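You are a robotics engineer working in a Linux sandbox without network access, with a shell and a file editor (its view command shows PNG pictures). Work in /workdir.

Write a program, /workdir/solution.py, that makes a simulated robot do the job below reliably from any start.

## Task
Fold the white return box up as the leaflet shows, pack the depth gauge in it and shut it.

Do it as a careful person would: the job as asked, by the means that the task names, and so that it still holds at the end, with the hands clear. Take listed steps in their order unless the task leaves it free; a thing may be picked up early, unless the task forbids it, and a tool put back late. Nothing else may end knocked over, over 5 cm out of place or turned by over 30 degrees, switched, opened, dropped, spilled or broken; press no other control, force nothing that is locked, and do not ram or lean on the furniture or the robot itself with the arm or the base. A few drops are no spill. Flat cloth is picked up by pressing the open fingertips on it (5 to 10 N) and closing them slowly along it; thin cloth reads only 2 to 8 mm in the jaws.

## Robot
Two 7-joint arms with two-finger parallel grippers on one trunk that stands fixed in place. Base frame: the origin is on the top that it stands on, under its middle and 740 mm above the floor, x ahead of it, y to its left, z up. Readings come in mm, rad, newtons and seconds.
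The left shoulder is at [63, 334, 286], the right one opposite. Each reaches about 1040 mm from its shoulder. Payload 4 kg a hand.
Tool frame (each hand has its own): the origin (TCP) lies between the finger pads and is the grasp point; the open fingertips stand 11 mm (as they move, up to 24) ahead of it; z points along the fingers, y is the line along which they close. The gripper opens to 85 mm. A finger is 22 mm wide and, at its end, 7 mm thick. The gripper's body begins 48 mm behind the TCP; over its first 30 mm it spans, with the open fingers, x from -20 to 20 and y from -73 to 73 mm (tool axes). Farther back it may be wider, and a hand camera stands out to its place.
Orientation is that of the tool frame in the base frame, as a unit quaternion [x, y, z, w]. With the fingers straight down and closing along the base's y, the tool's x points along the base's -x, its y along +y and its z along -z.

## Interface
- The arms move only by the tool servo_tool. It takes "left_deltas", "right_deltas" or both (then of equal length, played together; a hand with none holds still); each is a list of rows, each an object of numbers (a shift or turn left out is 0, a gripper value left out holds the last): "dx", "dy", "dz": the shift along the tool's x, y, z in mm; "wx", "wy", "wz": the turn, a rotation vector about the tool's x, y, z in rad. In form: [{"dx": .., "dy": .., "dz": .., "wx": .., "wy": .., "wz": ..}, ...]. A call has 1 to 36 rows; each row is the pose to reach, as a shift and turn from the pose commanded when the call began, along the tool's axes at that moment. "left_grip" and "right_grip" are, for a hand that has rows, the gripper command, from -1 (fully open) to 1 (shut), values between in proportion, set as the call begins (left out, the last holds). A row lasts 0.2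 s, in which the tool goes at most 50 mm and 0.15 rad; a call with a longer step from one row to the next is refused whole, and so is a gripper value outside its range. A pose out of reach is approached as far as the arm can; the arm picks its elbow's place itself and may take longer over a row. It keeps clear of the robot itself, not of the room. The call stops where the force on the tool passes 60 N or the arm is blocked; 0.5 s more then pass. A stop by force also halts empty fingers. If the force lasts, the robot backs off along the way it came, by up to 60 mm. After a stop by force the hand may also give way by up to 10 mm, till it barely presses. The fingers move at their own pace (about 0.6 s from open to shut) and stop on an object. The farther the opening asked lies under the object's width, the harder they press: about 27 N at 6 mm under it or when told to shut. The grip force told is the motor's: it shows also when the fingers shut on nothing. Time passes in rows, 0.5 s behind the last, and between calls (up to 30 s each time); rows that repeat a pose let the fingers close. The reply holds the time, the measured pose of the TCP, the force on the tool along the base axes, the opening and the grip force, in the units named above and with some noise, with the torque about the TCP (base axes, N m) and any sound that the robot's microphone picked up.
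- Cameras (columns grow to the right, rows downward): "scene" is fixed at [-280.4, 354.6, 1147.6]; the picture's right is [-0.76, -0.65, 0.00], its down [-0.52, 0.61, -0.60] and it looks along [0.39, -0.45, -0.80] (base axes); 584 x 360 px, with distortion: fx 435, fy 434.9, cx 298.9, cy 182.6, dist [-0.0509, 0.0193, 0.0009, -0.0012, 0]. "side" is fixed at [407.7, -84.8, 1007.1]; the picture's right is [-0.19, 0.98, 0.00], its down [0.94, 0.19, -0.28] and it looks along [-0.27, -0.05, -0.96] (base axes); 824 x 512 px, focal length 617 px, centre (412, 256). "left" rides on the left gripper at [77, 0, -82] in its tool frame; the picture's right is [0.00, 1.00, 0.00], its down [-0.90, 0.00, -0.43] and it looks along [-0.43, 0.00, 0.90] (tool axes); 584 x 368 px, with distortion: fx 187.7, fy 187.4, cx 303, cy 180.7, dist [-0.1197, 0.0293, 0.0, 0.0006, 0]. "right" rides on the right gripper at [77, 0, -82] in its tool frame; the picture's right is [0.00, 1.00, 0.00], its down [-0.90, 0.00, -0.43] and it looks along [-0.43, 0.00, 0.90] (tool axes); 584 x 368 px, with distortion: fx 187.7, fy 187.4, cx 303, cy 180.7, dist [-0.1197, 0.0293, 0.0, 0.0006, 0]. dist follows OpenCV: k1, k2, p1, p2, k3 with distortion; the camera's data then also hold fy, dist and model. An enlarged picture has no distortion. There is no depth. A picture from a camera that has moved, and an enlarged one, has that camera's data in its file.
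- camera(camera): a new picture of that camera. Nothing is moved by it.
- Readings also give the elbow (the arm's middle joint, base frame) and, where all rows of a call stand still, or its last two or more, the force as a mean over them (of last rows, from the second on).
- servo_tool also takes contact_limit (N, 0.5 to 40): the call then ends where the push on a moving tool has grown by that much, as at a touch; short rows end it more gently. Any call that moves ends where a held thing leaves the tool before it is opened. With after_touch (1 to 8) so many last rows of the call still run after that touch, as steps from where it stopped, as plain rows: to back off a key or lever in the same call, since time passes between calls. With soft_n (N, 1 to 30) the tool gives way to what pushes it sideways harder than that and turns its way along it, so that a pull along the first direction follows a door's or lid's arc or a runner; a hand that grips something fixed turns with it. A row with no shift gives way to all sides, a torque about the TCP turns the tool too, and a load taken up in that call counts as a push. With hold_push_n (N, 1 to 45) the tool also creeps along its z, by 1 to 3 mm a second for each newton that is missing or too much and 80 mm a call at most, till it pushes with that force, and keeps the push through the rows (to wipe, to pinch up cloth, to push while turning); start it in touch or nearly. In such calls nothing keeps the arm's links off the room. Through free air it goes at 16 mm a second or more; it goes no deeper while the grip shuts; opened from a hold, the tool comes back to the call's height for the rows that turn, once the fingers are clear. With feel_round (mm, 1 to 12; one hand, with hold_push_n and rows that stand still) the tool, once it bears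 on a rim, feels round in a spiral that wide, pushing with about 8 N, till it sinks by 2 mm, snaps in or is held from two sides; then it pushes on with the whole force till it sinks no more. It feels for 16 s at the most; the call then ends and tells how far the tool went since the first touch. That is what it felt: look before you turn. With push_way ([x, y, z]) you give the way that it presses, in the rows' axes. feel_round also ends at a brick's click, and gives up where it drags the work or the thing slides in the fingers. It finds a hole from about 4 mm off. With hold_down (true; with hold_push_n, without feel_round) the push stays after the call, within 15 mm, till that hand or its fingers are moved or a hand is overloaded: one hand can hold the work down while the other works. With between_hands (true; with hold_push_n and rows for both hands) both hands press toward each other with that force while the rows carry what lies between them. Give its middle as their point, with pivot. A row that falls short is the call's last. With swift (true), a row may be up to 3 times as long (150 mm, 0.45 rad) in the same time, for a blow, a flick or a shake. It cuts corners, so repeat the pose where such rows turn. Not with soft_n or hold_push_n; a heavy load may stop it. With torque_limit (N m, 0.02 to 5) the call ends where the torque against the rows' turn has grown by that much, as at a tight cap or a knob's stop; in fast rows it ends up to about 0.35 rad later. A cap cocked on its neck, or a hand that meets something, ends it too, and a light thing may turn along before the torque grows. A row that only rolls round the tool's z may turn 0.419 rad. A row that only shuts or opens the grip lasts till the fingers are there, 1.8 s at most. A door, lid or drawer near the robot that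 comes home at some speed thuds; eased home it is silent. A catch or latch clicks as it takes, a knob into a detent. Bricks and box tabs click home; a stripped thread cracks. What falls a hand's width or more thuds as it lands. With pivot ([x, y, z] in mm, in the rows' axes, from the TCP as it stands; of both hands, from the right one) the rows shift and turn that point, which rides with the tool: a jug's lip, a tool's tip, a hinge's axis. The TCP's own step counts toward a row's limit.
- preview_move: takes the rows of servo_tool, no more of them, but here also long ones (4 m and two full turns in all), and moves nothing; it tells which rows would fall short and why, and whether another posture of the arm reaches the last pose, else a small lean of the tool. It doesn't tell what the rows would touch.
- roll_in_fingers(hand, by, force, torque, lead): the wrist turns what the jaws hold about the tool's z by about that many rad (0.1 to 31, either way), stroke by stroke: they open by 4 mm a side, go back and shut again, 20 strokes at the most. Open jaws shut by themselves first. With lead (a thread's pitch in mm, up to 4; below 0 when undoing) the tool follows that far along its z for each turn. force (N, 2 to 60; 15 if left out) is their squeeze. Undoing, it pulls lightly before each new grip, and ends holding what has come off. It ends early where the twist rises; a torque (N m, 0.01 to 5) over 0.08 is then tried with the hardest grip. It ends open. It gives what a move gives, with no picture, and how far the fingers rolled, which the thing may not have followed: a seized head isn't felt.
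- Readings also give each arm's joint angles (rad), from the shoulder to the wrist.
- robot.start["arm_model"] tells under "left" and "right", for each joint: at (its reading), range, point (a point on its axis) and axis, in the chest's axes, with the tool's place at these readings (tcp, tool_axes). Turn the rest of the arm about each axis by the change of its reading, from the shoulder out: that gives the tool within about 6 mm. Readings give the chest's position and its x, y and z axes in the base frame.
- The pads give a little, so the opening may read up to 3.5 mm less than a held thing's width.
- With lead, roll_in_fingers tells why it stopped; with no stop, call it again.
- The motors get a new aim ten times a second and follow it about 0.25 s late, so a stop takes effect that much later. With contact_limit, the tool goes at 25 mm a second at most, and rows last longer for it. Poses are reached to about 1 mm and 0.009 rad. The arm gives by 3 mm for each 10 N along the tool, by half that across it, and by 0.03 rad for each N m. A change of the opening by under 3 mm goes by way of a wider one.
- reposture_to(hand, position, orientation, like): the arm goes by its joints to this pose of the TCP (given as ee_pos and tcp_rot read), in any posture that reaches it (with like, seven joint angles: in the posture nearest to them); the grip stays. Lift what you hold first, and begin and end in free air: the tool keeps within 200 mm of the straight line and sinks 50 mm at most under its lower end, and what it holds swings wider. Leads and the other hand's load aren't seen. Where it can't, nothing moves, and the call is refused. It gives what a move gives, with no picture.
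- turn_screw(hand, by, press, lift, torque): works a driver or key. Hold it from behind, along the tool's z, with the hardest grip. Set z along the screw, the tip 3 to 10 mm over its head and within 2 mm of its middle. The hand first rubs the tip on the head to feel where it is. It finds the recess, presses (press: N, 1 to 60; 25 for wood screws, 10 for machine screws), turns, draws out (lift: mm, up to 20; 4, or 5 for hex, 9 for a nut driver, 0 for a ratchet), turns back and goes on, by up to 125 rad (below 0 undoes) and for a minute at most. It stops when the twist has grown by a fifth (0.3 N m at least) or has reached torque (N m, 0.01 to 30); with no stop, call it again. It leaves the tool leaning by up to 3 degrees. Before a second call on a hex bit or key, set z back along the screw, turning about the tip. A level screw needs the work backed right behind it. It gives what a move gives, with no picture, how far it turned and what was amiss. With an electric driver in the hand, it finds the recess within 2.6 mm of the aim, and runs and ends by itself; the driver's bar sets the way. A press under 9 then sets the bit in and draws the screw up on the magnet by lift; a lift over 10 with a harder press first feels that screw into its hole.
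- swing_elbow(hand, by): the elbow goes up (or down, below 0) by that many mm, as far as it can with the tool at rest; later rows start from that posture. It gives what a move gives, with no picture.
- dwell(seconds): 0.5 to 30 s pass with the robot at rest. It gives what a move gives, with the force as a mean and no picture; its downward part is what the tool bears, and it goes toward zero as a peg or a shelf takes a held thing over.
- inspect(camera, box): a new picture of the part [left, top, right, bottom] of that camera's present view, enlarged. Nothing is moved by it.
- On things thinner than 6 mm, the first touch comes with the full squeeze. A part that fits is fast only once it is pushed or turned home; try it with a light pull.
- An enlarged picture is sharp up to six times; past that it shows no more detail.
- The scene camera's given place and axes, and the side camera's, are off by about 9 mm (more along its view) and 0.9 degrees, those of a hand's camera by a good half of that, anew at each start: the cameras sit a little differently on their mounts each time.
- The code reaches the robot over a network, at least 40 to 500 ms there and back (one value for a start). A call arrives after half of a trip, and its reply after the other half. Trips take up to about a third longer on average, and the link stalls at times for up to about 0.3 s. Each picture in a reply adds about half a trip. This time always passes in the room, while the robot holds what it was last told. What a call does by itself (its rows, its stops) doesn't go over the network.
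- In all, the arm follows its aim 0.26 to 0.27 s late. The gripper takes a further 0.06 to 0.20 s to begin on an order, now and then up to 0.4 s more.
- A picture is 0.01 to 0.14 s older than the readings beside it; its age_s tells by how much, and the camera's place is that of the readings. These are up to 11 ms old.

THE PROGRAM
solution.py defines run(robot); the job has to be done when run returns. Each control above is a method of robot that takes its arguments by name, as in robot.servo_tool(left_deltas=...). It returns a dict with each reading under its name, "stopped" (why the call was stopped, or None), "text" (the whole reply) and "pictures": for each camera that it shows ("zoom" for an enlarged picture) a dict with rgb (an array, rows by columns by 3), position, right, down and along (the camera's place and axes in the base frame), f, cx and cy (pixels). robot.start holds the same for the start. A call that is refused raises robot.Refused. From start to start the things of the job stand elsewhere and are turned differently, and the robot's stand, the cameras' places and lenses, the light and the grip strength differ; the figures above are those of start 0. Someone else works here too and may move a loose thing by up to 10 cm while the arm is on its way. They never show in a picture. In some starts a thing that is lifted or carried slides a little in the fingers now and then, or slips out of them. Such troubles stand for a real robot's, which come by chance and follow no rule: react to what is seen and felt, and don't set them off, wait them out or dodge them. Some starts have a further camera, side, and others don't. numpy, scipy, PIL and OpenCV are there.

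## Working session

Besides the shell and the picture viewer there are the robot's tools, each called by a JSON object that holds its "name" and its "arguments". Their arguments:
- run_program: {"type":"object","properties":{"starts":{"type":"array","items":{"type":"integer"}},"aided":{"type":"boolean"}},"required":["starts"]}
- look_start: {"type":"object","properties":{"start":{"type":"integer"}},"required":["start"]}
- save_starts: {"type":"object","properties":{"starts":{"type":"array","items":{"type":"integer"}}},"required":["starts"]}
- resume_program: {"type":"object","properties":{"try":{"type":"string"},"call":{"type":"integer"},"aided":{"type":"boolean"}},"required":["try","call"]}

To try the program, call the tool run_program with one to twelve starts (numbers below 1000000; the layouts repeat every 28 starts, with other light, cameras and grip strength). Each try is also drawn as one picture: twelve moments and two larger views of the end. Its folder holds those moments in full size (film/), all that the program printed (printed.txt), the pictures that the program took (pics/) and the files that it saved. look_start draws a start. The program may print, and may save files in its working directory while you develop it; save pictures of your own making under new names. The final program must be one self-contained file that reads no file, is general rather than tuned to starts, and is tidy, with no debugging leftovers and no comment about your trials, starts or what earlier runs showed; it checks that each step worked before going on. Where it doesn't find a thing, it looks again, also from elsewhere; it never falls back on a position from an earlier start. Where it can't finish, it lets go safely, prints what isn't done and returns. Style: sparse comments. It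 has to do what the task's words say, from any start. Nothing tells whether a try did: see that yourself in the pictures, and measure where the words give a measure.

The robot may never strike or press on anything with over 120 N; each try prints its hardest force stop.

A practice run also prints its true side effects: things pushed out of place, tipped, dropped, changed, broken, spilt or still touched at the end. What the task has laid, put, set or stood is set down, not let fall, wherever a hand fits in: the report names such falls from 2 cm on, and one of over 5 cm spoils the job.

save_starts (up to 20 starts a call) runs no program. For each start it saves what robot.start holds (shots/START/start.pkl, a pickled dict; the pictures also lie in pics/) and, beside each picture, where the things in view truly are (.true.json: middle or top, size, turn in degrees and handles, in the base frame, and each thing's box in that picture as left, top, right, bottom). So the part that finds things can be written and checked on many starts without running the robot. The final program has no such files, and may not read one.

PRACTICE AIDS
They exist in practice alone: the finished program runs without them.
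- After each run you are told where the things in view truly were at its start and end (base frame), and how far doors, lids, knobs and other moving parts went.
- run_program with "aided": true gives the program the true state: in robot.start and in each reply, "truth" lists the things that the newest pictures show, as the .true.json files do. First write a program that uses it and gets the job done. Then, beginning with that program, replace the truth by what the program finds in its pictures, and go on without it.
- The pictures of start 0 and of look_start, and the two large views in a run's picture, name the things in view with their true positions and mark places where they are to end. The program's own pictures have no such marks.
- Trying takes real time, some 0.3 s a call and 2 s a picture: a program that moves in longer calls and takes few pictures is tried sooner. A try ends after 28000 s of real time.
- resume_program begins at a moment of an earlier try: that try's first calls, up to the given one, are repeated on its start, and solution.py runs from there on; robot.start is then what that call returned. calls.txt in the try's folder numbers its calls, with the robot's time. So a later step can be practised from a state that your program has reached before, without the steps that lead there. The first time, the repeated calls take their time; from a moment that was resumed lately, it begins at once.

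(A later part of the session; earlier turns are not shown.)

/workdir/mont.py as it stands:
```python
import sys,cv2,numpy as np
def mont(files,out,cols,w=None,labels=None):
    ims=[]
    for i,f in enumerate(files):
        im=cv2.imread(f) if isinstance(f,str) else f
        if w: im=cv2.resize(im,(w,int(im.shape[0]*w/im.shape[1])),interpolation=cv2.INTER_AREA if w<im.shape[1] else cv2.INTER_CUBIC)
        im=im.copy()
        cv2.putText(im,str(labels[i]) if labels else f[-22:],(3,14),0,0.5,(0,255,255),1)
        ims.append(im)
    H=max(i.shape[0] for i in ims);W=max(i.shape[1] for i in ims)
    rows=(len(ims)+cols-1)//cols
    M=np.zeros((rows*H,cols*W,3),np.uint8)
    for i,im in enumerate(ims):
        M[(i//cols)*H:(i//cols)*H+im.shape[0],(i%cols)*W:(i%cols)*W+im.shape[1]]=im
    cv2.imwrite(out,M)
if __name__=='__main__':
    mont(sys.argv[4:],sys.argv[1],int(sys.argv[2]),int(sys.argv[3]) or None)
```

{"name": "run_program", "arguments": {"starts": [0,2,6,7,8,14,15,16,19,20,22,24], "aided": true}}

```text
start 0: the program ran to its end; ended at 31 s after 12 calls; force stops 0; side effects: none; picture: runs/048_start0/film.png
truly, at the start (base frame, mm): white return box middle [188.0, -146.0, 2.0], turned 67.0 degrees; depth gauge middle [163.0, 56.0, 10.0], turned -146.0 degrees; white return box inside top [186.0, -145.0, 3.0], turned 67.0 degrees; white return box right front ear middle [303.0, -86.0, 2.0], turned to -0.0 degrees (shut 90.0, open 0.0); white return box right side middle [228.0, -53.0, 2.0], turned to 0.0 degrees (shut 90.0, open 0.0); white return box inner wall middle [304.0, -196.0, 2.0], turned to 0.0 degrees (shut 90.0, open 0.0); white return box wall top middle [284.0, -187.0, 2.0], turned to -0.0 degrees (shut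 90.0, open 0.0); white return box front wall middle [263.0, -178.0, 2.0], turned to -0.0 degrees (shut 90.0, open 0.0); white return box right back ear middle [154.0, -22.0, 2.0], turned to 0.0 degrees (shut 90.0, open 0.0); white return box left front ear middle [224.0, -271.0, 2.0], turned to -0.0 degrees (shut 90.0, open 0.0); white return box back wall middle [113.0, -114.0, 2.0], turned to -0.0 degrees (shut 90.0, open 0.0); white return box left side middle [148.0, -239.0, 2.0], turned to 0.0 degrees (shut 90.0, open 0.0); white return box right lid wing middle [77.0, 1.0, 2.0], turned to 0.0 degrees (shut 90.0, open 0.0); white return box lid middle [43.0, -84.0, 2.0], turned to -0.0 degrees (shut 90.0, open 0.0); white return box left back ear middle [74.0, -207.0, 2.0], turned to 0.0 degrees (shut 90.0, open 0.0)
truly, at the end (base frame, mm): white return box middle [188.0, -146.0, 2.0], turned 67.0 degrees; depth gauge middle [163.0, 56.0, 10.0], turned -146.0 degrees; white return box inside top [186.0, -145.0, 3.0], turned 67.0 degrees; white return box back wall middle [113.0, -114.0, 2.0], turned to -0.0 degrees (shut 90.0, open 0.0); white return box left back ear middle [74.0, -207.0, 2.0], turned to 0.0 degrees (shut 90.0, open 0.0); white return box left side middle [148.0, -239.0, 2.0], turned to 0.0 degrees (shut 90.0, open 0.0); white return box lid middle [43.0, -84.0, 2.0], turned to -0.0 degrees (shut 90.0, open 0.0); white return box right back ear middle [154.0, -22.0, 2.0], turned to 0.0 degrees (shut 90.0, open 0.0); white return box right side middle [228.0, -53.0, 2.0], turned to 0.0 degrees (shut 90.0, open 0.0); white return box front wall middle [263.0, -178.0, 2.0], turned to -0.0 degrees (shut 90.0, open 0.0); white return box left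 lid wing middle [5.0, -167.0, 2.0], turned to 0.0 degrees (shut 90.0, open 0.0); white return box right lid wing middle [77.0, 1.0, 2.0], turned to 0.0 degrees (shut 90.0, open 0.0); white return box wall top middle [284.0, -187.0, 2.0], turned to -0.0 degrees (shut 90.0, open 0.0); white return box left front ear middle [224.0, -271.0, 2.0], turned to -0.0 degrees (shut 90.0, open 0.0); white return box right front ear middle [303.0, -86.0, 2.0], turned to -0.0 degrees (shut 90.0, open 0.0); white return box inner wall middle [304.0, -196.0, 2.0], turned to 0.0 degrees (shut 90.0, open 0.0)
truly, parts that move: white return box right front ear turns from 90 (shut) to 0 (open) degrees: -0 at the start, -0 to -0 on the way, -0 at the end; white return box right side turns from 90 (shut) to 0 (open) degrees: 0 at the start, 0 to 0 on the way, 0 at the end; white return box inner wall turns from 90 (shut) to 0 (open) degrees: 0 at the start, 0 to 0 on the way, 0 at the end; white return box wall top turns from 90 (shut) to 0 (open) degrees: -0 at the start, -0 to -0 on the way, -0 at the end; white return box front wall turns from 90 (shut) to 0 (open) degrees: -0 at the start, -0 to -0 on the way, -0 at the end; white return box right back ear turns from 90 (shut) to 0 (open) degrees: 0 at the start, 0 to 0 on the way, 0 at the end; white return box left front ear turns from 90 (shut) to 0 (open) degrees: -0 at the start, -0 to -0 on the way, -0 at the end; white return box back wall turns from 90 (shut) to 0 (open) degrees: -0 at the start, -0 to -0 on the way, -0 at the end
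home 17.6 [[0.2, 0.2, 0.0, 1.4, -0.0, 1.6, -0.2], [0.2, 0.2, -0.0, 1.4, 0.0, 1.6, -0.2]]
5 (368, 584, 3) 187.7 30.627551794052124 6738.665721178055

start 2: the program ran to its end; ended at 29 s after 10 calls; force stops 0; side effects: none; picture: runs/048_start2/film.png
truly, at the start (base frame, mm): white return box middle [101.0, -92.0, 2.0], turned 57.0 degrees; depth gauge middle [252.0, 84.0, 10.0], turned -45.0 degrees; white return box inside top [100.0, -91.0, 3.0], turned 57.0 degrees; white return box right front ear middle [225.0, -53.0, 2.0], turned to -0.0 degrees (shut 90.0, open 0.0)
truly, at the end (base frame, mm): white return box middle [101.0, -92.0, 2.0], turned 57.0 degrees; depth gauge middle [252.0, 84.0, 10.0], turned -45.0 degrees; white return box inside top [100.0, -91.0, 3.0], turned 57.0 degrees
truly, parts that move: white return box right front ear turns from 90 (shut) to 0 (open) degrees: -0 at the start, -0 to -0 on the way, -0 at the end; white return box inner wall turns from 90 (shut) to 0 (open) degrees: 0 at the start, 0 to 0 on the way, 0 at the end; white return box wall top turns from 90 (shut) to 0 (open) degrees: -0 at the start, -0 to -0 on the way, -0 at the end; white return box front wall turns from 90 (shut) to 0 (open) degrees: -0 at the start, -0 to -0 on the way, -0 at the end; white return box left front ear turns from 90 (shut) to 0 (open) degrees: -0 at the start, -0 to -0 on the way, -0 at the end
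home 18.6 [[0.3, 0.2, 0.0, 1.4, -0.0, 1.6, -0.2], [0.2, 0.2, 0.0, 1.4, -0.0, 1.6, -0.2]]
4 (368, 584, 3) 187.7 23.048912525177002 6775.902498960495

start 6: the program crashed; ended at 27 s after 10 calls; force stops 0; side effects: none; picture: runs/048_start6/film.png
truly, at the start (base frame, mm): white return box middle [269.0, -367.0, 2.0], turned -42.0 degrees; depth gauge middle [458.0, -470.0, 10.0], turned -96.0 degrees; white return box inside top [270.0, -366.0, 3.0], turned -42.0 degrees; leaflet middle [589.0, -150.0, 133.0], turned -39.0 degrees; white return box lid flap middle [421.0, -196.0, 2.0], turned to 0.0 degrees (shut 90.0, open 0.0); white return box right side middle [344.0, -435.0, 2.0], turned to 0.0 degrees (shut 90.0, open 0.0); white return box right front ear middle [289.0, -496.0, 2.0], turned to -0.0 degrees (shut 90.0, open 0.0); white return box right back ear middle [398.0, -374.0, 2.0], turned to 0.0 degrees (shut 90.0, open 0.0); white return box lid middle [373.0, -250.0, 2.0], turned to -0.0 degrees (shut 90.0, open 0.0); white return box right lid wing middle [443.0, -309.0, 2.0], turned to 0.0 degrees (shut 90.0, open 0.0); white return box left lid wing middle [307.0, -188.0, 2.0], turned to 0.0 degrees (shut 90.0, open 0.0); white return box front wall middle [215.0, -428.0, 2.0], turned to -0.0 degrees (shut 90.0, open 0.0); white return box wall top middle [200.0, -445.0, 2.0], turned to -0.0 degrees (shut 90.0, open 0.0); white return box back wall middle [323.0, -307.0, 2.0], turned to -0.0 degrees (shut 90.0, open 0.0); white return box inner wall middle [185.0, -462.0, 2.0], turned to 0.0 degrees (shut 90.0, open 0.0)
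truly, at the end (base frame, mm): white return box middle [269.0, -367.0, 2.0], turned -42.0 degrees; depth gauge middle [458.0, -470.0, 10.0], turned -96.0 degrees; white return box inside top [270.0, -366.0, 3.0], turned -42.0 degrees; white return box left lid wing middle [307.0, -188.0, 2.0], turned to 0.0 degrees (shut 90.0, open 0.0); white return box left back ear middle [247.0, -240.0, 2.0], turned to 0.0 degrees (shut 90.0, open 0.0); white return box lid middle [373.0, -250.0, 2.0], turned to -0.0 degrees (shut 90.0, open 0.0); white return box back wall middle [323.0, -307.0, 2.0], turned to -0.0 degrees (shut 90.0, open 0.0); white return box left side middle [193.0, -300.0, 2.0], turned to 0.0 degrees (shut 90.0, open 0.0); white return box lid flap middle [421.0, -196.0, 2.0], turned to 0.0 degrees (shut 90.0, open 0.0); white return box right lid wing middle [443.0, -309.0, 2.0], turned to 0.0 degrees (shut 90.0, open 0.0); leaflet middle [589.0, -150.0, 133.0], turned -39.0 degrees; white return box right back ear middle [398.0, -374.0, 2.0], turned to 0.0 degrees (shut 90.0, open 0.0); white return box left front ear middle [139.0, -362.0, 2.0], turned to -0.0 degrees (shut 90.0, open 0.0); white return box right side middle [344.0, -435.0, 2.0], turned to 0.0 degrees (shut 90.0, open 0.0); white return box front wall middle [215.0, -428.0, 2.0], turned to -0.0 degrees (shut 90.0, open 0.0)
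truly, parts that move: white return box lid flap turns from 90 (shut) to 0 (open) degrees: 0 at the start, 0 to 0 on the way, 0 at the end; white return box right side turns from 90 (shut) to 0 (open) degrees: 0 at the start, 0 to 0 on the way, 0 at the end; white return box right front ear turns from 90 (shut) to 0 (open) degrees: -0 at the start, -0 to -0 on the way, -0 at the end; white return box right back ear turns from 90 (shut) to 0 (open) degrees: 0 at the start, 0 to 0 on the way, 0 at the end; white return box lid turns from 90 (shut) to 0 (open) degrees: -0 at the start, -0 to -0 on the way, -0 at the end; white return box right lid wing turns from 90 (shut) to 0 (open) degrees: 0 at the start, 0 to 0 on the way, 0 at the end; white return box left lid wing turns from 90 (shut) to 0 (open) degrees: 0 at the start, 0 to 0 on the way, 0 at the end; white return box front wall turns from 90 (shut) to 0 (open) degrees: -0 at the start, -0 to -0 on the way, -0 at the end
home 18.7 [[0.2, 0.2, 0.0, 1.4, -0.0, 1.6, -0.2], [0.2, 0.2, -0.0, 1.4, 0.0, 1.6, -0.2]]
Traceback (most recent call last):
  File "solution.py", line 254, in run
    a.move({g: a.swing(g, a.aim[g], (vec(330, 620 * sgn[g], 390), tool(45 * sgn[g])), 6)})
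    ~~~~~~^^^^^^^^^^^^^^^^^^^^^^^^^^^^^^^^^^^^^^^^^^^^^^^^^^^^^^^^^^^^^^^^^^^^^^^^^^^^^^^^
  File "solution.py", line 160, in move
    raise Setback(reply['stopped'] or 'a pose was out of reach')
<run_path>.Setback: stopped in row 11 (left hand): the arm was blocked (hand on something outside); the commanded pose is now the measured one

start 7: the program crashed; ended at 24 s after 10 calls; force stops 0; side effects: none; picture: runs/048_start7/film.png
truly, at the start (base frame, mm): white return box middle [190.0, -243.0, 2.0], turned -68.0 degrees; depth gauge middle [268.0, -431.0, 10.0], turned -139.0 degrees; white return box inside top [192.0, -243.0, 3.0], turned -68.0 degrees; leaflet middle [365.0, 59.0, 133.0], turned -42.0 degrees; white return box left lid wing middle [305.0, -100.0, 2.0], turned to 0.0 degrees (shut 90.0, open 0.0); white return box lid flap middle [403.0, -159.0, 2.0], turned to 0.0 degrees (shut 90.0, open 0.0); white return box lid middle [336.0, -186.0, 2.0], turned to -0.0 degrees (shut 90.0, open 0.0); white return box left back ear middle [228.0, -120.0, 2.0], turned to 0.0 degrees (shut 90.0, open 0.0); white return box back wall middle [266.0, -213.0, 2.0], turned to -0.0 degrees (shut 90.0, open 0.0); white return box right lid wing middle [372.0, -269.0, 2.0], turned to 0.0 degrees (shut 90.0, open 0.0); white return box left side middle [153.0, -149.0, 2.0], turned to 0.0 degrees (shut 90.0, open 0.0); white return box right back ear middle [302.0, -308.0, 2.0], turned to 0.0 degrees (shut 90.0, open 0.0); white return box right side middle [227.0, -337.0, 2.0], turned to 0.0 degrees (shut 90.0, open 0.0)
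truly, at the end (base frame, mm): white return box middle [190.0, -243.0, 2.0], turned -68.0 degrees; depth gauge middle [268.0, -431.0, 10.0], turned -139.0 degrees; white return box inside top [192.0, -243.0, 3.0], turned -68.0 degrees; white return box back wall middle [266.0, -213.0, 2.0], turned to -0.0 degrees (shut 90.0, open 0.0); white return box lid middle [336.0, -186.0, 2.0], turned to -0.0 degrees (shut 90.0, open 0.0); white return box right back ear middle [302.0, -308.0, 2.0], turned to 0.0 degrees (shut 90.0, open 0.0); white return box right lid wing middle [372.0, -269.0, 2.0], turned to 0.0 degrees (shut 90.0, open 0.0); white return box left back ear middle [228.0, -120.0, 2.0], turned to 0.0 degrees (shut 90.0, open 0.0); white return box left lid wing middle [305.0, -100.0, 2.0], turned to 0.0 degrees (shut 90.0, open 0.0); white return box lid flap middle [403.0, -159.0, 2.0], turned to 0.0 degrees (shut 90.0, open 0.0); white return box right side middle [227.0, -337.0, 2.0], turned to 0.0 degrees (shut 90.0, open 0.0); white return box left side middle [153.0, -149.0, 2.0], turned to 0.0 degrees (shut 90.0, open 0.0); leaflet middle [365.0, 59.0, 133.0], turned -42.0 degrees; white return box front wall middle [115.0, -273.0, 2.0], turned to -0.0 degrees (shut 90.0, open 0.0); white return box right front ear middle [151.0, -368.0, 2.0], turned to -0.0 degrees (shut 90.0, open 0.0); white return box wall top middle [93.0, -282.0, 2.0], turned to -0.0 degrees (shut 90.0, open 0.0)
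truly, parts that move: white return box left lid wing turns from 90 (shut) to 0 (open) degrees: 0 at the start, 0 to 0 on the way, 0 at the end; white return box lid flap turns from 90 (shut) to 0 (open) degrees: 0 at the start, 0 to 0 on the way, 0 at the end; white return box lid turns from 90 (shut) to 0 (open) degrees: -0 at the start, -0 to -0 on the way, -0 at the end; white return box left back ear turns from 90 (shut) to 0 (open) degrees: 0 at the start, 0 to 0 on the way, 0 at the end; white return box back wall turns from 90 (shut) to 0 (open) degrees: -0 at the start, -0 to -0 on the way, -0 at the end; white return box right lid wing turns from 90 (shut) to 0 (open) degrees: 0 at the start, 0 to 0 on the way, 0 at the end; white return box left side turns from 90 (shut) to 0 (open) degrees: 0 at the start, 0 to 0 on the way, 0 at the end; white return box right back ear turns from 90 (shut) to 0 (open) degrees: 0 at the start, 0 to 0 on the way, 0 at the end
home 17.7 [[0.2, 0.2, 0.0, 1.4, -0.0, 1.6, -0.2], [0.2, 0.2, -0.0, 1.4, 0.0, 1.6, -0.2]]
Traceback (most recent call last):
  File "solution.py", line 254, in run
    a.move({g: a.swing(g, a.aim[g], (vec(330, 620 * sgn[g], 390), tool(45 * sgn[g])), 6)})
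    ~~~~~~^^^^^^^^^^^^^^^^^^^^^^^^^^^^^^^^^^^^^^^^^^^^^^^^^^^^^^^^^^^^^^^^^^^^^^^^^^^^^^^^
  File "solution.py", line 160, in move
    raise Setback(reply['stopped'] or 'a pose was out of reach')
<run_path>.Setback: stopped in row 11 (left hand): the arm was blocked (hand on something outside); the commanded pose is now the measured one

start 8: the program ran to its end; ended at 39 s after 14 calls; force stops 0; side effects: none; picture: runs/048_start8/film.png
truly, at the start (base frame, mm): white return box middle [192.0, 88.0, 2.0], turned -13.0 degrees; depth gauge middle [314.0, -98.0, 10.0], turned -61.0 degrees; white return box inside top [193.0, 90.0, 3.0], turned -13.0 degrees; leaflet middle [519.0, 96.0, 133.0], turned -94.0 degrees; white return box right front ear middle [273.0, -14.0, 2.0], turned to -0.0 degrees (shut 90.0, open 0.0); white return box right side middle [291.0, 66.0, 2.0], turned to 0.0 degrees (shut 90.0, open 0.0); white return box right back ear middle [308.0, 145.0, 2.0], turned to 0.0 degrees (shut 90.0, open 0.0); white return box inner wall middle [165.0, -35.0, 2.0], turned to 0.0 degrees (shut 90.0, open 0.0); white return box wall top middle [169.0, -13.0, 2.0], turned to -0.0 degrees (shut 90.0, open 0.0); white return box front wall middle [174.0, 9.0, 2.0], turned to -0.0 degrees (shut 90.0, open 0.0); white return box right lid wing middle [317.0, 224.0, 2.0], turned to 0.0 degrees (shut 90.0, open 0.0); white return box lid flap middle [243.0, 312.0, 2.0], turned to 0.0 degrees (shut 90.0, open 0.0); white return box lid middle [227.0, 242.0, 2.0], turned to -0.0 degrees (shut 90.0, open 0.0); white return box back wall middle [210.0, 168.0, 2.0], turned to -0.0 degrees (shut 90.0, open 0.0)
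truly, at the end (base frame, mm): white return box middle [192.0, 88.0, 2.0], turned -13.0 degrees; depth gauge middle [314.0, -98.0, 10.0], turned -61.0 degrees; white return box inside top [193.0, 90.0, 3.0], turned -13.0 degrees; white return box back wall middle [210.0, 168.0, 2.0], turned to -0.0 degrees (shut 90.0, open 0.0); white return box right back ear middle [308.0, 145.0, 2.0], turned to 0.0 degrees (shut 90.0, open 0.0); white return box right side middle [291.0, 66.0, 2.0], turned to 0.0 degrees (shut 90.0, open 0.0); white return box lid middle [227.0, 242.0, 2.0], turned to -0.0 degrees (shut 90.0, open 0.0); white return box left back ear middle [112.0, 189.0, 2.0], turned to 0.0 degrees (shut 90.0, open 0.0); white return box left side middle [94.0, 111.0, 2.0], turned to 0.0 degrees (shut 90.0, open 0.0); white return box front wall middle [174.0, 9.0, 2.0], turned to -0.0 degrees (shut 90.0, open 0.0); white return box right lid wing middle [317.0, 224.0, 2.0], turned to 0.0 degrees (shut 90.0, open 0.0); white return box left lid wing middle [139.0, 264.0, 2.0], turned to 0.0 degrees (shut 90.0, open 0.0); white return box wall top middle [169.0, -13.0, 2.0], turned to -0.0 degrees (shut 90.0, open 0.0); white return box right front ear middle [273.0, -14.0, 2.0], turned to -0.0 degrees (shut 90.0, open 0.0); white return box left front ear middle [76.0, 30.0, 2.0], turned to -0.0 degrees (shut 90.0, open 0.0); white return box inner wall middle [165.0, -35.0, 2.0], turned to 0.0 degrees (shut 90.0, open 0.0)
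truly, parts that move: white return box right front ear turns from 90 (shut) to 0 (open) degrees: -0 at the start, -0 to -0 on the way, -0 at the end; white return box right side turns from 90 (shut) to 0 (open) degrees: 0 at the start, 0 to 0 on the way, 0 at the end; white return box right back ear turns from 90 (shut) to 0 (open) degrees: 0 at the start, 0 to 0 on the way, 0 at the end; white return box inner wall turns from 90 (shut) to 0 (open) degrees: 0 at the start, 0 to 0 on the way, 0 at the end; white return box wall top turns from 90 (shut) to 0 (open) degrees: -0 at the start, -0 to -0 on the way, -0 at the end; white return box front wall turns from 90 (shut) to 0 (open) degrees: -0 at the start, -0 to -0 on the way, -0 at the end; white return box right lid wing turns from 90 (shut) to 0 (open) degrees: 0 at the start, 0 to 0 on the way, 0 at the end; white return box lid flap turns from 90 (shut) to 0 (open) degrees: 0 at the start, 0 to 0 on the way, 0 at the end
home 19.8 [[0.2, 0.2, -0.0, 1.4, 0.0, 1.6, -0.2], [0.2, 0.2, 0.0, 1.4, -0.0, 1.6, -0.2]]
6 (368, 584, 3) 187.7 30.86573028564453 6783.8570919036865

start 14: the program crashed; ended at 24 s after 10 calls; force stops 0; side effects: none; picture: runs/048_start14/film.png
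truly, at the start (base frame, mm): white return box middle [257.0, -402.0, 2.0], turned 19.0 degrees; depth gauge middle [533.0, -582.0, 10.0], turned 10.0 degrees; white return box inside top [256.0, -400.0, 3.0], turned 19.0 degrees; leaflet middle [458.0, -96.0, 133.0], turned -37.0 degrees; white return box right front ear middle [379.0, -447.0, 2.0], turned to -0.0 degrees (shut 90.0, open 0.0); white return box right side middle [352.0, -369.0, 2.0], turned to 0.0 degrees (shut 90.0, open 0.0); white return box wall top middle [291.0, -500.0, 2.0], turned to -0.0 degrees (shut 90.0, open 0.0); white return box front wall middle [283.0, -479.0, 2.0], turned to -0.0 degrees (shut 90.0, open 0.0); white return box inner wall middle [298.0, -522.0, 2.0], turned to 0.0 degrees (shut 90.0, open 0.0); white return box right back ear middle [326.0, -293.0, 2.0], turned to 0.0 degrees (shut 90.0, open 0.0); white return box back wall middle [230.0, -325.0, 2.0], turned to -0.0 degrees (shut 90.0, open 0.0); white return box left front ear middle [188.0, -513.0, 2.0], turned to -0.0 degrees (shut 90.0, open 0.0); white return box left side middle [161.0, -435.0, 2.0], turned to 0.0 degrees (shut 90.0, open 0.0); white return box right lid wing middle [291.0, -221.0, 2.0], turned to 0.0 degrees (shut 90.0, open 0.0); white return box left back ear middle [135.0, -359.0, 2.0], turned to 0.0 degrees (shut 90.0, open 0.0); white return box lid middle [206.0, -253.0, 2.0], turned to -0.0 degrees (shut 90.0, open 0.0)
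truly, at the end (base frame, mm): white return box middle [257.0, -402.0, 2.0], turned 19.0 degrees; depth gauge middle [533.0, -582.0, 10.0], turned 10.0 degrees; white return box inside top [256.0, -400.0, 3.0], turned 19.0 degrees; leaflet middle [458.0, -96.0, 133.0], turned -37.0 degrees; white return box right lid wing middle [291.0, -221.0, 2.0], turned to 0.0 degrees (shut 90.0, open 0.0); white return box right back ear middle [326.0, -293.0, 2.0], turned to 0.0 degrees (shut 90.0, open 0.0); white return box lid middle [206.0, -253.0, 2.0], turned to -0.0 degrees (shut 90.0, open 0.0); white return box lid flap middle [182.0, -186.0, 2.0], turned to 0.0 degrees (shut 90.0, open 0.0); white return box back wall middle [230.0, -325.0, 2.0], turned to -0.0 degrees (shut 90.0, open 0.0); white return box right side middle [352.0, -369.0, 2.0], turned to 0.0 degrees (shut 90.0, open 0.0); white return box left lid wing middle [118.0, -281.0, 2.0], turned to 0.0 degrees (shut 90.0, open 0.0); white return box left back ear middle [135.0, -359.0, 2.0], turned to 0.0 degrees (shut 90.0, open 0.0)
truly, parts that move: white return box right front ear turns from 90 (shut) to 0 (open) degrees: -0 at the start, -0 to -0 on the way, -0 at the end; white return box right side turns from 90 (shut) to 0 (open) degrees: 0 at the start, 0 to 0 on the way, 0 at the end; white return box wall top turns from 90 (shut) to 0 (open) degrees: -0 at the start, -0 to -0 on the way, -0 at the end; white return box front wall turns from 90 (shut) to 0 (open) degrees: -0 at the start, -0 to -0 on the way, -0 at the end; white return box inner wall turns from 90 (shut) to 0 (open) degrees: 0 at the start, 0 to 0 on the way, 0 at the end; white return box right back ear turns from 90 (shut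) to 0 (open) degrees: 0 at the start, 0 to 0 on the way, 0 at the end; white return box back wall turns from 90 (shut) to 0 (open) degrees: -0 at the start, -0 to -0 on the way, -0 at the end; white return box left front ear turns from 90 (shut) to 0 (open) degrees: -0 at the start, -0 to -0 on the way, -0 at the end
home 17.4 [[0.2, 0.2, 0.0, 1.4, -0.0, 1.6, -0.2], [0.3, 0.2, 0.0, 1.4, -0.0, 1.6, -0.2]]
Traceback (most recent call last):
  File "solution.py", line 254, in run
    a.move({g: a.swing(g, a.aim[g], (vec(330, 620 * sgn[g], 390), tool(45 * sgn[g])), 6)})
    ~~~~~~^^^^^^^^^^^^^^^^^^^^^^^^^^^^^^^^^^^^^^^^^^^^^^^^^^^^^^^^^^^^^^^^^^^^^^^^^^^^^^^^
  File "solution.py", line 160, in move
    raise Setback(reply['stopped'] or 'a pose was out of reach')
<run_path>.Setback: stopped in row 11 (left hand): the arm was blocked (hand on something outside); the commanded pose is now the measured one

start 15: the program ran to its end; ended at 28 s after 10 calls; force stops 0; side effects: none; picture: runs/048_start15/film.png
truly, at the start (base frame, mm): white return box middle [89.0, -168.0, 2.0], turned 177.0 degrees; depth gauge middle [59.0, 173.0, 10.0], turned 70.0 degrees; white return box inside top [88.0, -170.0, 3.0], turned 177.0 degrees
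truly, at the end (base frame, mm): white return box middle [89.0, -168.0, 2.0], turned 177.0 degrees; depth gauge middle [59.0, 173.0, 10.0], turned 70.0 degrees; white return box inside top [88.0, -170.0, 3.0], turned 177.0 degrees; white return box left back ear middle [186.0, -253.0, 2.0], turned to 0.0 degrees (shut 90.0, open 0.0); white return box left side middle [190.0, -173.0, 2.0], turned to 0.0 degrees (shut 90.0, open 0.0); white return box left front ear middle [193.0, -91.0, 2.0], turned to -0.0 degrees (shut 90.0, open 0.0); white return box left lid wing middle [173.0, -332.0, 2.0], turned to 0.0 degrees (shut 90.0, open 0.0); white return box back wall middle [85.0, -250.0, 2.0], turned to -0.0 degrees (shut 90.0, open 0.0)
truly, parts that move: white return box left back ear turns from 90 (shut) to 0 (open) degrees: 0 at the start, 0 to 0 on the way, 0 at the end; white return box left side turns from 90 (shut) to 0 (open) degrees: 0 at the start, 0 to 0 on the way, 0 at the end; white return box left front ear turns from 90 (shut) to 0 (open) degrees: -0 at the start, -0 to -0 on the way, -0 at the end; white return box left lid wing turns from 90 (shut) to 0 (open) degrees: 0 at the start, 0 to 0 on the way, 0 at the end; white return box back wall turns from 90 (shut) to 0 (open) degrees: -0 at the start, -0 to -0 on the way, -0 at the end
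home 18.7 [[0.2, 0.2, 0.0, 1.4, -0.0, 1.6, -0.2], [0.2, 0.2, -0.0, 1.4, 0.0, 1.6, -0.2]]
4 (368, 584, 3) 187.7 28.226214170455933 6728.90895652771

start 16: the program crashed; ended at 28 s after 10 calls; force stops 0; side effects: none; picture: runs/048_start16/film.png
truly, at the start (base frame, mm): white return box middle [368.0, 405.0, 2.0], turned -56.0 degrees; depth gauge middle [50.0, 154.0, 10.0], turned 60.0 degrees; white return box inside top [369.0, 406.0, 3.0], turned -56.0 degrees; leaflet middle [518.0, 186.0, 133.0], turned -132.0 degrees; white return box left lid wing middle [450.0, 570.0, 2.0], turned to 0.0 degrees (shut 90.0, open 0.0); white return box left back ear middle [379.0, 534.0, 2.0], turned to 0.0 degrees (shut 90.0, open 0.0); white return box lid middle [499.0, 492.0, 2.0], turned to -0.0 degrees (shut 90.0, open 0.0); white return box back wall middle [436.0, 450.0, 2.0], turned to -0.0 degrees (shut 90.0, open 0.0); white return box left side middle [312.0, 490.0, 2.0], turned to 0.0 degrees (shut 90.0, open 0.0); white return box lid flap middle [559.0, 532.0, 2.0], turned to 0.0 degrees (shut 90.0, open 0.0); white return box right lid wing middle [552.0, 418.0, 2.0], turned to 0.0 degrees (shut 90.0, open 0.0); white return box right front ear middle [355.0, 276.0, 2.0], turned to -0.0 degrees (shut 90.0, open 0.0); white return box right back ear middle [491.0, 366.0, 2.0], turned to 0.0 degrees (shut 90.0, open 0.0); white return box left front ear middle [243.0, 444.0, 2.0], turned to -0.0 degrees (shut 90.0, open 0.0); white return box front wall middle [300.0, 360.0, 2.0], turned to -0.0 degrees (shut 90.0, open 0.0); white return box right side middle [424.0, 321.0, 2.0], turned to 0.0 degrees (shut 90.0, open 0.0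)
truly, at the end (base frame, mm): white return box middle [368.0, 405.0, 2.0], turned -56.0 degrees; depth gauge middle [50.0, 154.0, 10.0], turned 60.0 degrees; white return box inside top [369.0, 406.0, 3.0], turned -56.0 degrees; leaflet middle [518.0, 186.0, 133.0], turned -132.0 degrees; white return box right front ear middle [355.0, 276.0, 2.0], turned to -0.0 degrees (shut 90.0, open 0.0); white return box inner wall middle [262.0, 335.0, 2.0], turned to 0.0 degrees (shut 90.0, open 0.0); white return box wall top middle [281.0, 348.0, 2.0], turned to -0.0 degrees (shut 90.0, open 0.0); white return box front wall middle [300.0, 360.0, 2.0], turned to -0.0 degrees (shut 90.0, open 0.0); white return box right side middle [424.0, 321.0, 2.0], turned to 0.0 degrees (shut 90.0, open 0.0)
truly, parts that move: white return box left lid wing turns from 90 (shut) to 0 (open) degrees: 0 at the start, 0 to 0 on the way, 0 at the end; white return box left back ear turns from 90 (shut) to 0 (open) degrees: 0 at the start, 0 to 0 on the way, 0 at the end; white return box lid turns from 90 (shut) to 0 (open) degrees: -0 at the start, -0 to -0 on the way, -0 at the end; white return box back wall turns from 90 (shut) to 0 (open) degrees: -0 at the start, -0 to -0 on the way, -0 at the end; white return box left side turns from 90 (shut) to 0 (open) degrees: 0 at the start, 0 to 0 on the way, 0 at the end; white return box lid flap turns from 90 (shut) to 0 (open) degrees: 0 at the start, 0 to 0 on the way, 0 at the end; white return box right lid wing turns from 90 (shut) to 0 (open) degrees: 0 at the start, 0 to 0 on the way, 0 at the end; white return box right front ear turns from 90 (shut) to 0 (open) degrees: -0 at the start, -0 to -0 on the way, -0 at the end
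home 18.2 [[0.2, 0.2, 0.0, 1.4, 0.0, 1.6, -0.2], [0.2, 0.2, 0.0, 1.4, -0.0, 1.6, -0.2]]
Traceback (most recent call last):
  File "solution.py", line 254, in run
    a.move({g: a.swing(g, a.aim[g], (vec(330, 620 * sgn[g], 390), tool(45 * sgn[g])), 6)})
    ~~~~~~^^^^^^^^^^^^^^^^^^^^^^^^^^^^^^^^^^^^^^^^^^^^^^^^^^^^^^^^^^^^^^^^^^^^^^^^^^^^^^^^
  File "solution.py", line 160, in move
    raise Setback(reply['stopped'] or 'a pose was out of reach')
<run_path>.Setback: stopped in row 11 (right hand): the arm was blocked (hand on something outside); the commanded pose is now the measured one

start 19: the program ran to its end; ended at 40 s after 14 calls; force stops 0; side effects: none; picture: runs/048_start19/film.png
truly, at the start (base frame, mm): white return box middle [159.0, -108.0, 2.0], turned 52.0 degrees; depth gauge middle [152.0, 104.0, 10.0], turned -115.0 degrees; white return box inside top [158.0, -107.0, 3.0], turned 52.0 degrees; white return box inner wall middle [259.0, -186.0, 2.0], turned to 0.0 degrees (shut 90.0, open 0.0); white return box wall top middle [241.0, -172.0, 2.0], turned to -0.0 degrees (shut 90.0, open 0.0); white return box front wall middle [223.0, -158.0, 2.0], turned to -0.0 degrees (shut 90.0, open 0.0); white return box right front ear middle [286.0, -79.0, 2.0], turned to -0.0 degrees (shut 90.0, open 0.0); white return box left front ear middle [161.0, -238.0, 2.0], turned to -0.0 degrees (shut 90.0, open 0.0); white return box right side middle [221.0, -28.0, 2.0], turned to 0.0 degrees (shut 90.0, open 0.0); white return box right back ear middle [158.0, 21.0, 2.0], turned to 0.0 degrees (shut 90.0, open 0.0); white return box left side middle [96.0, -187.0, 2.0], turned to 0.0 degrees (shut 90.0, open 0.0)
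truly, at the end (base frame, mm): white return box middle [159.0, -108.0, 2.0], turned 52.0 degrees; depth gauge middle [152.0, 104.0, 10.0], turned -115.0 degrees; white return box inside top [158.0, -107.0, 3.0], turned 52.0 degrees; white return box back wall middle [95.0, -57.0, 2.0], turned to -0.0 degrees (shut 90.0, open 0.0); white return box right back ear middle [158.0, 21.0, 2.0], turned to 0.0 degrees (shut 90.0, open 0.0); white return box right side middle [221.0, -28.0, 2.0], turned to 0.0 degrees (shut 90.0, open 0.0); white return box lid middle [35.0, -10.0, 2.0], turned to -0.0 degrees (shut 90.0, open 0.0); white return box left back ear middle [33.0, -137.0, 2.0], turned to 0.0 degrees (shut 90.0, open 0.0); white return box left side middle [96.0, -187.0, 2.0], turned to 0.0 degrees (shut 90.0, open 0.0); white return box front wall middle [223.0, -158.0, 2.0], turned to -0.0 degrees (shut 90.0, open 0.0); white return box right lid wing middle [90.0, 63.0, 2.0], turned to 0.0 degrees (shut 90.0, open 0.0); white return box left lid wing middle [-23.0, -81.0, 2.0], turned to 0.0 degrees (shut 90.0, open 0.0); white return box wall top middle [241.0, -172.0, 2.0], turned to -0.0 degrees (shut 90.0, open 0.0); white return box right front ear middle [286.0, -79.0, 2.0], turned to -0.0 degrees (shut 90.0, open 0.0); white return box left front ear middle [161.0, -238.0, 2.0], turned to -0.0 degrees (shut 90.0, open 0.0); white return box inner wall middle [259.0, -186.0, 2.0], turned to 0.0 degrees (shut 90.0, open 0.0)
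truly, parts that move: white return box inner wall turns from 90 (shut) to 0 (open) degrees: 0 at the start, 0 to 0 on the way, 0 at the end; white return box wall top turns from 90 (shut) to 0 (open) degrees: -0 at the start, -0 to -0 on the way, -0 at the end; white return box front wall turns from 90 (shut) to 0 (open) degrees: -0 at the start, -0 to -0 on the way, -0 at the end; white return box right front ear turns from 90 (shut) to 0 (open) degrees: -0 at the start, -0 to -0 on the way, -0 at the end; white return box left front ear turns from 90 (shut) to 0 (open) degrees: -0 at the start, -0 to -0 on the way, -0 at the end; white return box right side turns from 90 (shut) to 0 (open) degrees: 0 at the start, 0 to 0 on the way, 0 at the end; white return box right back ear turns from 90 (shut) to 0 (open) degrees: 0 at the start, 0 to 0 on the way, 0 at the end; white return box left side turns from 90 (shut) to 0 (open) degrees: 0 at the start, 0 to 0 on the way, 0 at the end
home 19.1 [[0.2, 0.2, 0.0, 1.4, -0.0, 1.6, -0.2], [0.2, 0.2, 0.0, 1.4, 0.0, 1.6, -0.2]]
6 (368, 584, 3) 187.7 29.683080911636353 6810.169602155685

start 20: the program ran to its end; ended at 42 s after 14 calls; force stops 0; side effects: none; picture: runs/048_start20/film.png
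truly, at the start (base frame, mm): white return box middle [494.0, 324.0, 2.0], turned 138.0 degrees; depth gauge middle [735.0, 380.0, 10.0], turned 127.0 degrees; white return box inside top [492.0, 323.0, 3.0], turned 138.0 degrees; leaflet middle [299.0, 518.0, 133.0], turned 27.0 degrees; white return box right front ear middle [474.0, 453.0, 2.0], turned to -0.0 degrees (shut 90.0, open 0.0); white return box lid flap middle [340.0, 154.0, 2.0], turned to 0.0 degrees (shut 90.0, open 0.0); white return box left lid wing middle [455.0, 144.0, 2.0], turned to 0.0 degrees (shut 90.0, open 0.0); white return box right side middle [418.0, 392.0, 2.0], turned to 0.0 degrees (shut 90.0, open 0.0); white return box lid middle [388.0, 207.0, 2.0], turned to -0.0 degrees (shut 90.0, open 0.0); white return box wall top middle [563.0, 401.0, 2.0], turned to -0.0 degrees (shut 90.0, open 0.0); white return box right back ear middle [365.0, 332.0, 2.0], turned to 0.0 degrees (shut 90.0, open 0.0); white return box front wall middle [548.0, 384.0, 2.0], turned to -0.0 degrees (shut 90.0, open 0.0); white return box inner wall middle [578.0, 418.0, 2.0], turned to 0.0 degrees (shut 90.0, open 0.0); white return box left back ear middle [515.0, 197.0, 2.0], turned to 0.0 degrees (shut 90.0, open 0.0); white return box back wall middle [439.0, 264.0, 2.0], turned to -0.0 degrees (shut 90.0, open 0.0); white return box right lid wing middle [319.0, 266.0, 2.0], turned to 0.0 degrees (shut 90.0, open 0.0)
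truly, at the end (base frame, mm): white return box middle [494.0, 324.0, 2.0], turned 138.0 degrees; depth gauge middle [735.0, 380.0, 10.0], turned 127.0 degrees; white return box inside top [492.0, 323.0, 3.0], turned 138.0 degrees; white return box back wall middle [439.0, 264.0, 2.0], turned to -0.0 degrees (shut 90.0, open 0.0); white return box right back ear middle [365.0, 332.0, 2.0], turned to 0.0 degrees (shut 90.0, open 0.0); white return box right side middle [418.0, 392.0, 2.0], turned to 0.0 degrees (shut 90.0, open 0.0); white return box lid middle [388.0, 207.0, 2.0], turned to -0.0 degrees (shut 90.0, open 0.0); white return box left back ear middle [515.0, 197.0, 2.0], turned to 0.0 degrees (shut 90.0, open 0.0); white return box left side middle [569.0, 256.0, 2.0], turned to 0.0 degrees (shut 90.0, open 0.0); white return box front wall middle [548.0, 384.0, 2.0], turned to -0.0 degrees (shut 90.0, open 0.0); white return box right lid wing middle [319.0, 266.0, 2.0], turned to 0.0 degrees (shut 90.0, open 0.0); white return box left lid wing middle [455.0, 144.0, 2.0], turned to 0.0 degrees (shut 90.0, open 0.0); white return box wall top middle [563.0, 401.0, 2.0], turned to -0.0 degrees (shut 90.0, open 0.0); white return box right front ear middle [474.0, 453.0, 2.0], turned to -0.0 degrees (shut 90.0, open 0.0); leaflet middle [299.0, 518.0, 133.0], turned 27.0 degrees; white return box left front ear middle [624.0, 318.0, 2.0], turned to -0.0 degrees (shut 90.0, open 0.0)
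truly, parts that move: white return box right front ear turns from 90 (shut) to 0 (open) degrees: -0 at the start, -0 to -0 on the way, -0 at the end; white return box lid flap turns from 90 (shut) to 0 (open) degrees: 0 at the start, 0 to 0 on the way, 0 at the end; white return box left lid wing turns from 90 (shut) to 0 (open) degrees: 0 at the start, 0 to 0 on the way, 0 at the end; white return box right side turns from 90 (shut) to 0 (open) degrees: 0 at the start, 0 to 0 on the way, 0 at the end; white return box lid turns from 90 (shut) to 0 (open) degrees: -0 at the start, -0 to -0 on the way, -0 at the end; white return box wall top turns from 90 (shut) to 0 (open) degrees: -0 at the start, -0 to -0 on the way, -0 at the end; white return box right back ear turns from 90 (shut) to 0 (open) degrees: 0 at the start, 0 to 0 on the way, 0 at the end; white return box front wall turns from 90 (shut) to 0 (open) degrees: -0 at the start, -0 to -0 on the way, -0 at the end
home 17.8 [[0.2, 0.2, -0.0, 1.4, 0.0, 1.6, -0.2], [0.2, 0.2, 0.0, 1.4, -0.0, 1.6, -0.2]]
6 (368, 584, 3) 187.7 32.35485005378723 6813.79265832901

start 22: the program ran to its end; ended at 27 s after 10 calls; force stops 0; side effects: none; picture: runs/048_start22/film.png
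truly, at the start (base frame, mm): white return box middle [93.0, -181.0, 2.0], turned 158.0 degrees; depth gauge middle [150.0, 147.0, 10.0], turned -38.0 degrees; white return box inside top [93.0, -183.0, 3.0], turned 158.0 degrees; white return box left front ear middle [218.0, -142.0, 2.0], turned to -0.0 degrees (shut 90.0, open 0.0)
truly, at the end (base frame, mm): white return box middle [93.0, -181.0, 2.0], turned 158.0 degrees; depth gauge middle [150.0, 147.0, 10.0], turned -38.0 degrees; white return box inside top [93.0, -183.0, 3.0], turned 158.0 degrees; white return box left side middle [187.0, -219.0, 2.0], turned to 0.0 degrees (shut 90.0, open 0.0); white return box left front ear middle [218.0, -142.0, 2.0], turned to -0.0 degrees (shut 90.0, open 0.0); white return box left back ear middle [157.0, -294.0, 2.0], turned to 0.0 degrees (shut 90.0, open 0.0); white return box front wall middle [124.0, -106.0, 2.0], turned to -0.0 degrees (shut 90.0, open 0.0); white return box wall top middle [132.0, -85.0, 2.0], turned to -0.0 degrees (shut 90.0, open 0.0); white return box inner wall middle [140.0, -64.0, 2.0], turned to 0.0 degrees (shut 90.0, open 0.0); white return box left lid wing middle [119.0, -364.0, 2.0], turned to 0.0 degrees (shut 90.0, open 0.0); white return box back wall middle [63.0, -257.0, 2.0], turned to -0.0 degrees (shut 90.0, open 0.0)
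truly, parts that move: white return box left front ear turns from 90 (shut) to 0 (open) degrees: -0 at the start, -0 to -0 on the way, -0 at the end; white return box left side turns from 90 (shut) to 0 (open) degrees: 0 at the start, 0 to 0 on the way, 0 at the end; white return box left back ear turns from 90 (shut) to 0 (open) degrees: 0 at the start, 0 to 0 on the way, 0 at the end; white return box front wall turns from 90 (shut) to 0 (open) degrees: -0 at the start, -0 to -0 on the way, -0 at the end; white return box wall top turns from 90 (shut) to 0 (open) degrees: -0 at the start, -0 to -0 on the way, -0 at the end; white return box inner wall turns from 90 (shut) to 0 (open) degrees: 0 at the start, 0 to 0 on the way, 0 at the end; white return box left lid wing turns from 90 (shut) to 0 (open) degrees: 0 at the start, 0 to 0 on the way, 0 at the end; white return box back wall turns from 90 (shut) to 0 (open) degrees: -0 at the start, -0 to -0 on the way, -0 at the end
home 17.8 [[0.3, 0.2, 0.0, 1.4, -0.0, 1.6, -0.2], [0.2, 0.2, -0.0, 1.4, 0.0, 1.6, -0.2]]
4 (368, 584, 3) 187.7 20.71441960334778 6804.734258174896

start 24: the program ran to its end; ended at 36 s after 14 calls; force stops 0; side effects: none; picture: runs/048_start24/film.png
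truly, at the start (base frame, mm): white return box middle [196.0, -158.0, 2.0], turned 33.0 degrees; depth gauge middle [259.0, 37.0, 10.0], turned -77.0 degrees; white return box inside top [195.0, -156.0, 3.0], turned 33.0 degrees; white return box right front ear middle [325.0, -172.0, 2.0], turned to -0.0 degrees (shut 90.0, open 0.0); white return box right side middle [281.0, -103.0, 2.0], turned to 0.0 degrees (shut 90.0, open 0.0); white return box right back ear middle [236.0, -35.0, 2.0], turned to 0.0 degrees (shut 90.0, open 0.0)
truly, at the end (base frame, mm): white return box middle [196.0, -158.0, 2.0], turned 33.0 degrees; depth gauge middle [259.0, 37.0, 10.0], turned -77.0 degrees; white return box inside top [195.0, -156.0, 3.0], turned 33.0 degrees; white return box back wall middle [151.0, -90.0, 2.0], turned to -0.0 degrees (shut 90.0, open 0.0); white return box right back ear middle [236.0, -35.0, 2.0], turned to 0.0 degrees (shut 90.0, open 0.0); white return box right side middle [281.0, -103.0, 2.0], turned to 0.0 degrees (shut 90.0, open 0.0); white return box lid middle [110.0, -26.0, 2.0], turned to -0.0 degrees (shut 90.0, open 0.0); white return box left back ear middle [67.0, -145.0, 2.0], turned to 0.0 degrees (shut 90.0, open 0.0); white return box left side middle [111.0, -213.0, 2.0], turned to 0.0 degrees (shut 90.0, open 0.0); white return box front wall middle [240.0, -226.0, 2.0], turned to -0.0 degrees (shut 90.0, open 0.0); white return box right lid wing middle [185.0, 26.0, 2.0], turned to 0.0 degrees (shut 90.0, open 0.0); white return box left lid wing middle [32.0, -73.0, 2.0], turned to 0.0 degrees (shut 90.0, open 0.0); white return box wall top middle [252.0, -245.0, 2.0], turned to -0.0 degrees (shut 90.0, open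 0.0); white return box right front ear middle [325.0, -172.0, 2.0], turned to -0.0 degrees (shut 90.0, open 0.0); white return box left front ear middle [156.0, -282.0, 2.0], turned to -0.0 degrees (shut 90.0, open 0.0); white return box inner wall middle [265.0, -264.0, 2.0], turned to -0.0 degrees (shut 90.0, open 0.0)
truly, parts that move: white return box right front ear turns from 90 (shut) to 0 (open) degrees: -0 at the start, -0 to -0 on the way, -0 at the end; white return box right side turns from 90 (shut) to 0 (open) degrees: 0 at the start, 0 to 0 on the way, 0 at the end; white return box right back ear turns from 90 (shut) to 0 (open) degrees: 0 at the start, 0 to 0 on the way, 0 at the end; white return box inner wall turns from 90 (shut) to 0 (open) degrees: -0 at the start, -0 to -0 on the way, -0 at the end; white return box wall top turns from 90 (shut) to 0 (open) degrees: -0 at the start, -0 to -0 on the way, -0 at the end; white return box front wall turns from 90 (shut) to 0 (open) degrees: -0 at the start, -0 to -0 on the way, -0 at the end; white return box left front ear turns from 90 (shut) to 0 (open) degrees: -0 at the start, -0 to -0 on the way, -0 at the end; white return box left side turns from 90 (shut) to 0 (open) degrees: 0 at the start, 0 to 0 on the way, 0 at the end
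home 17.9 [[0.2, 0.2, 0.0, 1.4, -0.0, 1.6, -0.2], [0.2, 0.2, -0.0, 1.4, 0.0, 1.6, -0.2]]
6 (368, 584, 3) 187.7 37.71145749092102 6737.548557519913
```

```bash
cd /workdir; for s in 6 7 14 16; do tail -2 runs/048_start$s/calls.txt | cut -c1-400; done; ls runs/048_start6/film runs/048_start6/pics; python3 mont.py v/a.png 2 800 $(ls runs/048_start6/film/* | tail -2) $(ls runs/048_start16/film/* | tail -2)
```

```text
9 23.4 s camera
10 26.5 s servo_tool
9 21.4 s camera
10 24.2 s servo_tool
9 21.2 s camera
10 24.0 s servo_tool
9 24.1 s camera
10 27.3 s servo_tool
runs/048_start6/film:
00_0s.png
01_0s.png
02_10s.png
03_10s.png
04_10s.png
05_19s.png
06_19s.png
07_27s.png
08_27s.png
09_27s.png
10_27s.png
11_27s.png

runs/048_start6/pics:
000_left.json
000_left.png
000_right.json
000_right.png
000_scene.json
000_scene.png
000_side.json
000_side.png
007_left.json
007_left.png
008_right.json
008_right.png
010_left.json
010_left.png
011_right.json
011_right.png
```

View /workdir/v/a.png

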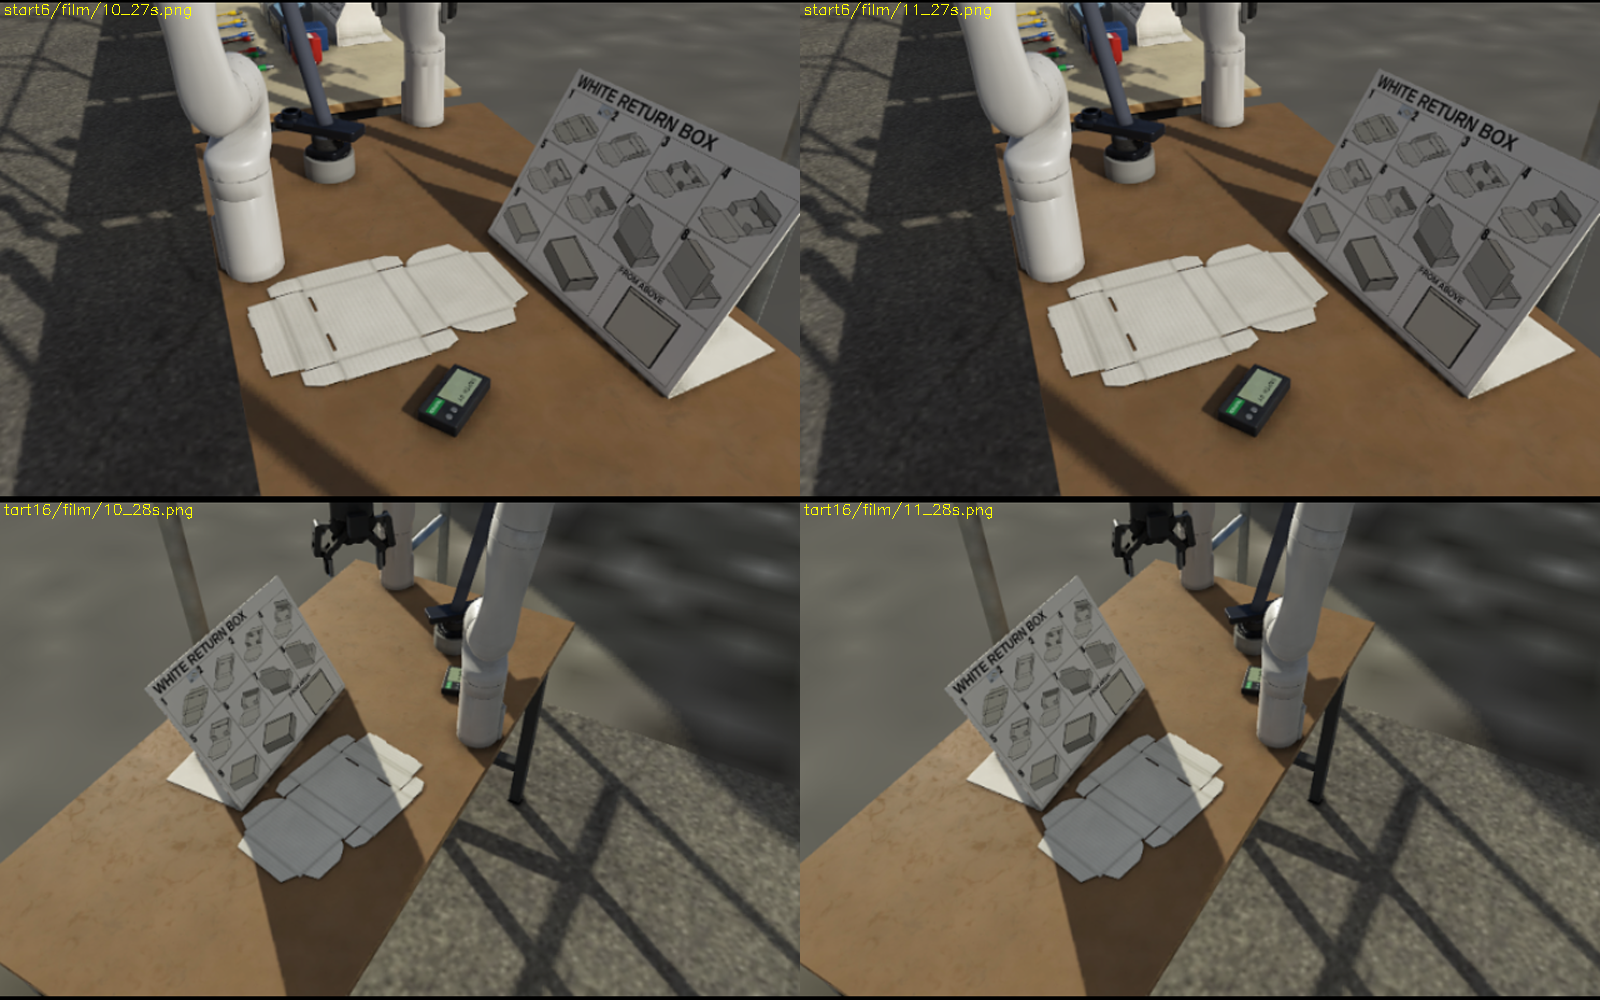

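```bash
cd /workdir; cat runs/048_start6/pics/007_left.json | tr -d ' \n' | cut -c1-700; echo; python3 mont.py v/a.png 3 584 runs/048_start19/pics/0{07,08,10,11,1[2-9]}_*.png runs/048_start6/pics/0{07,08,10}_*.png runs/048_start24/pics/01[2-9]_*.png runs/048_start15/pics/010_*.png 2>&1 | tail -1
```

```text
{"position":[526.9,240.2,471.6],"right":[-0.0032,-1.0,0.001],"down":[-0.9018,0.0033,0.4321],"along":[-0.4321,0.0005,-0.9018],"f":187.7,"cx":303.0,"cy":180.7,"fy":187.4,"dist":[-0.1197,0.0293,0.0,0.0006,0],"model":"radial","age_s":0.094}
```

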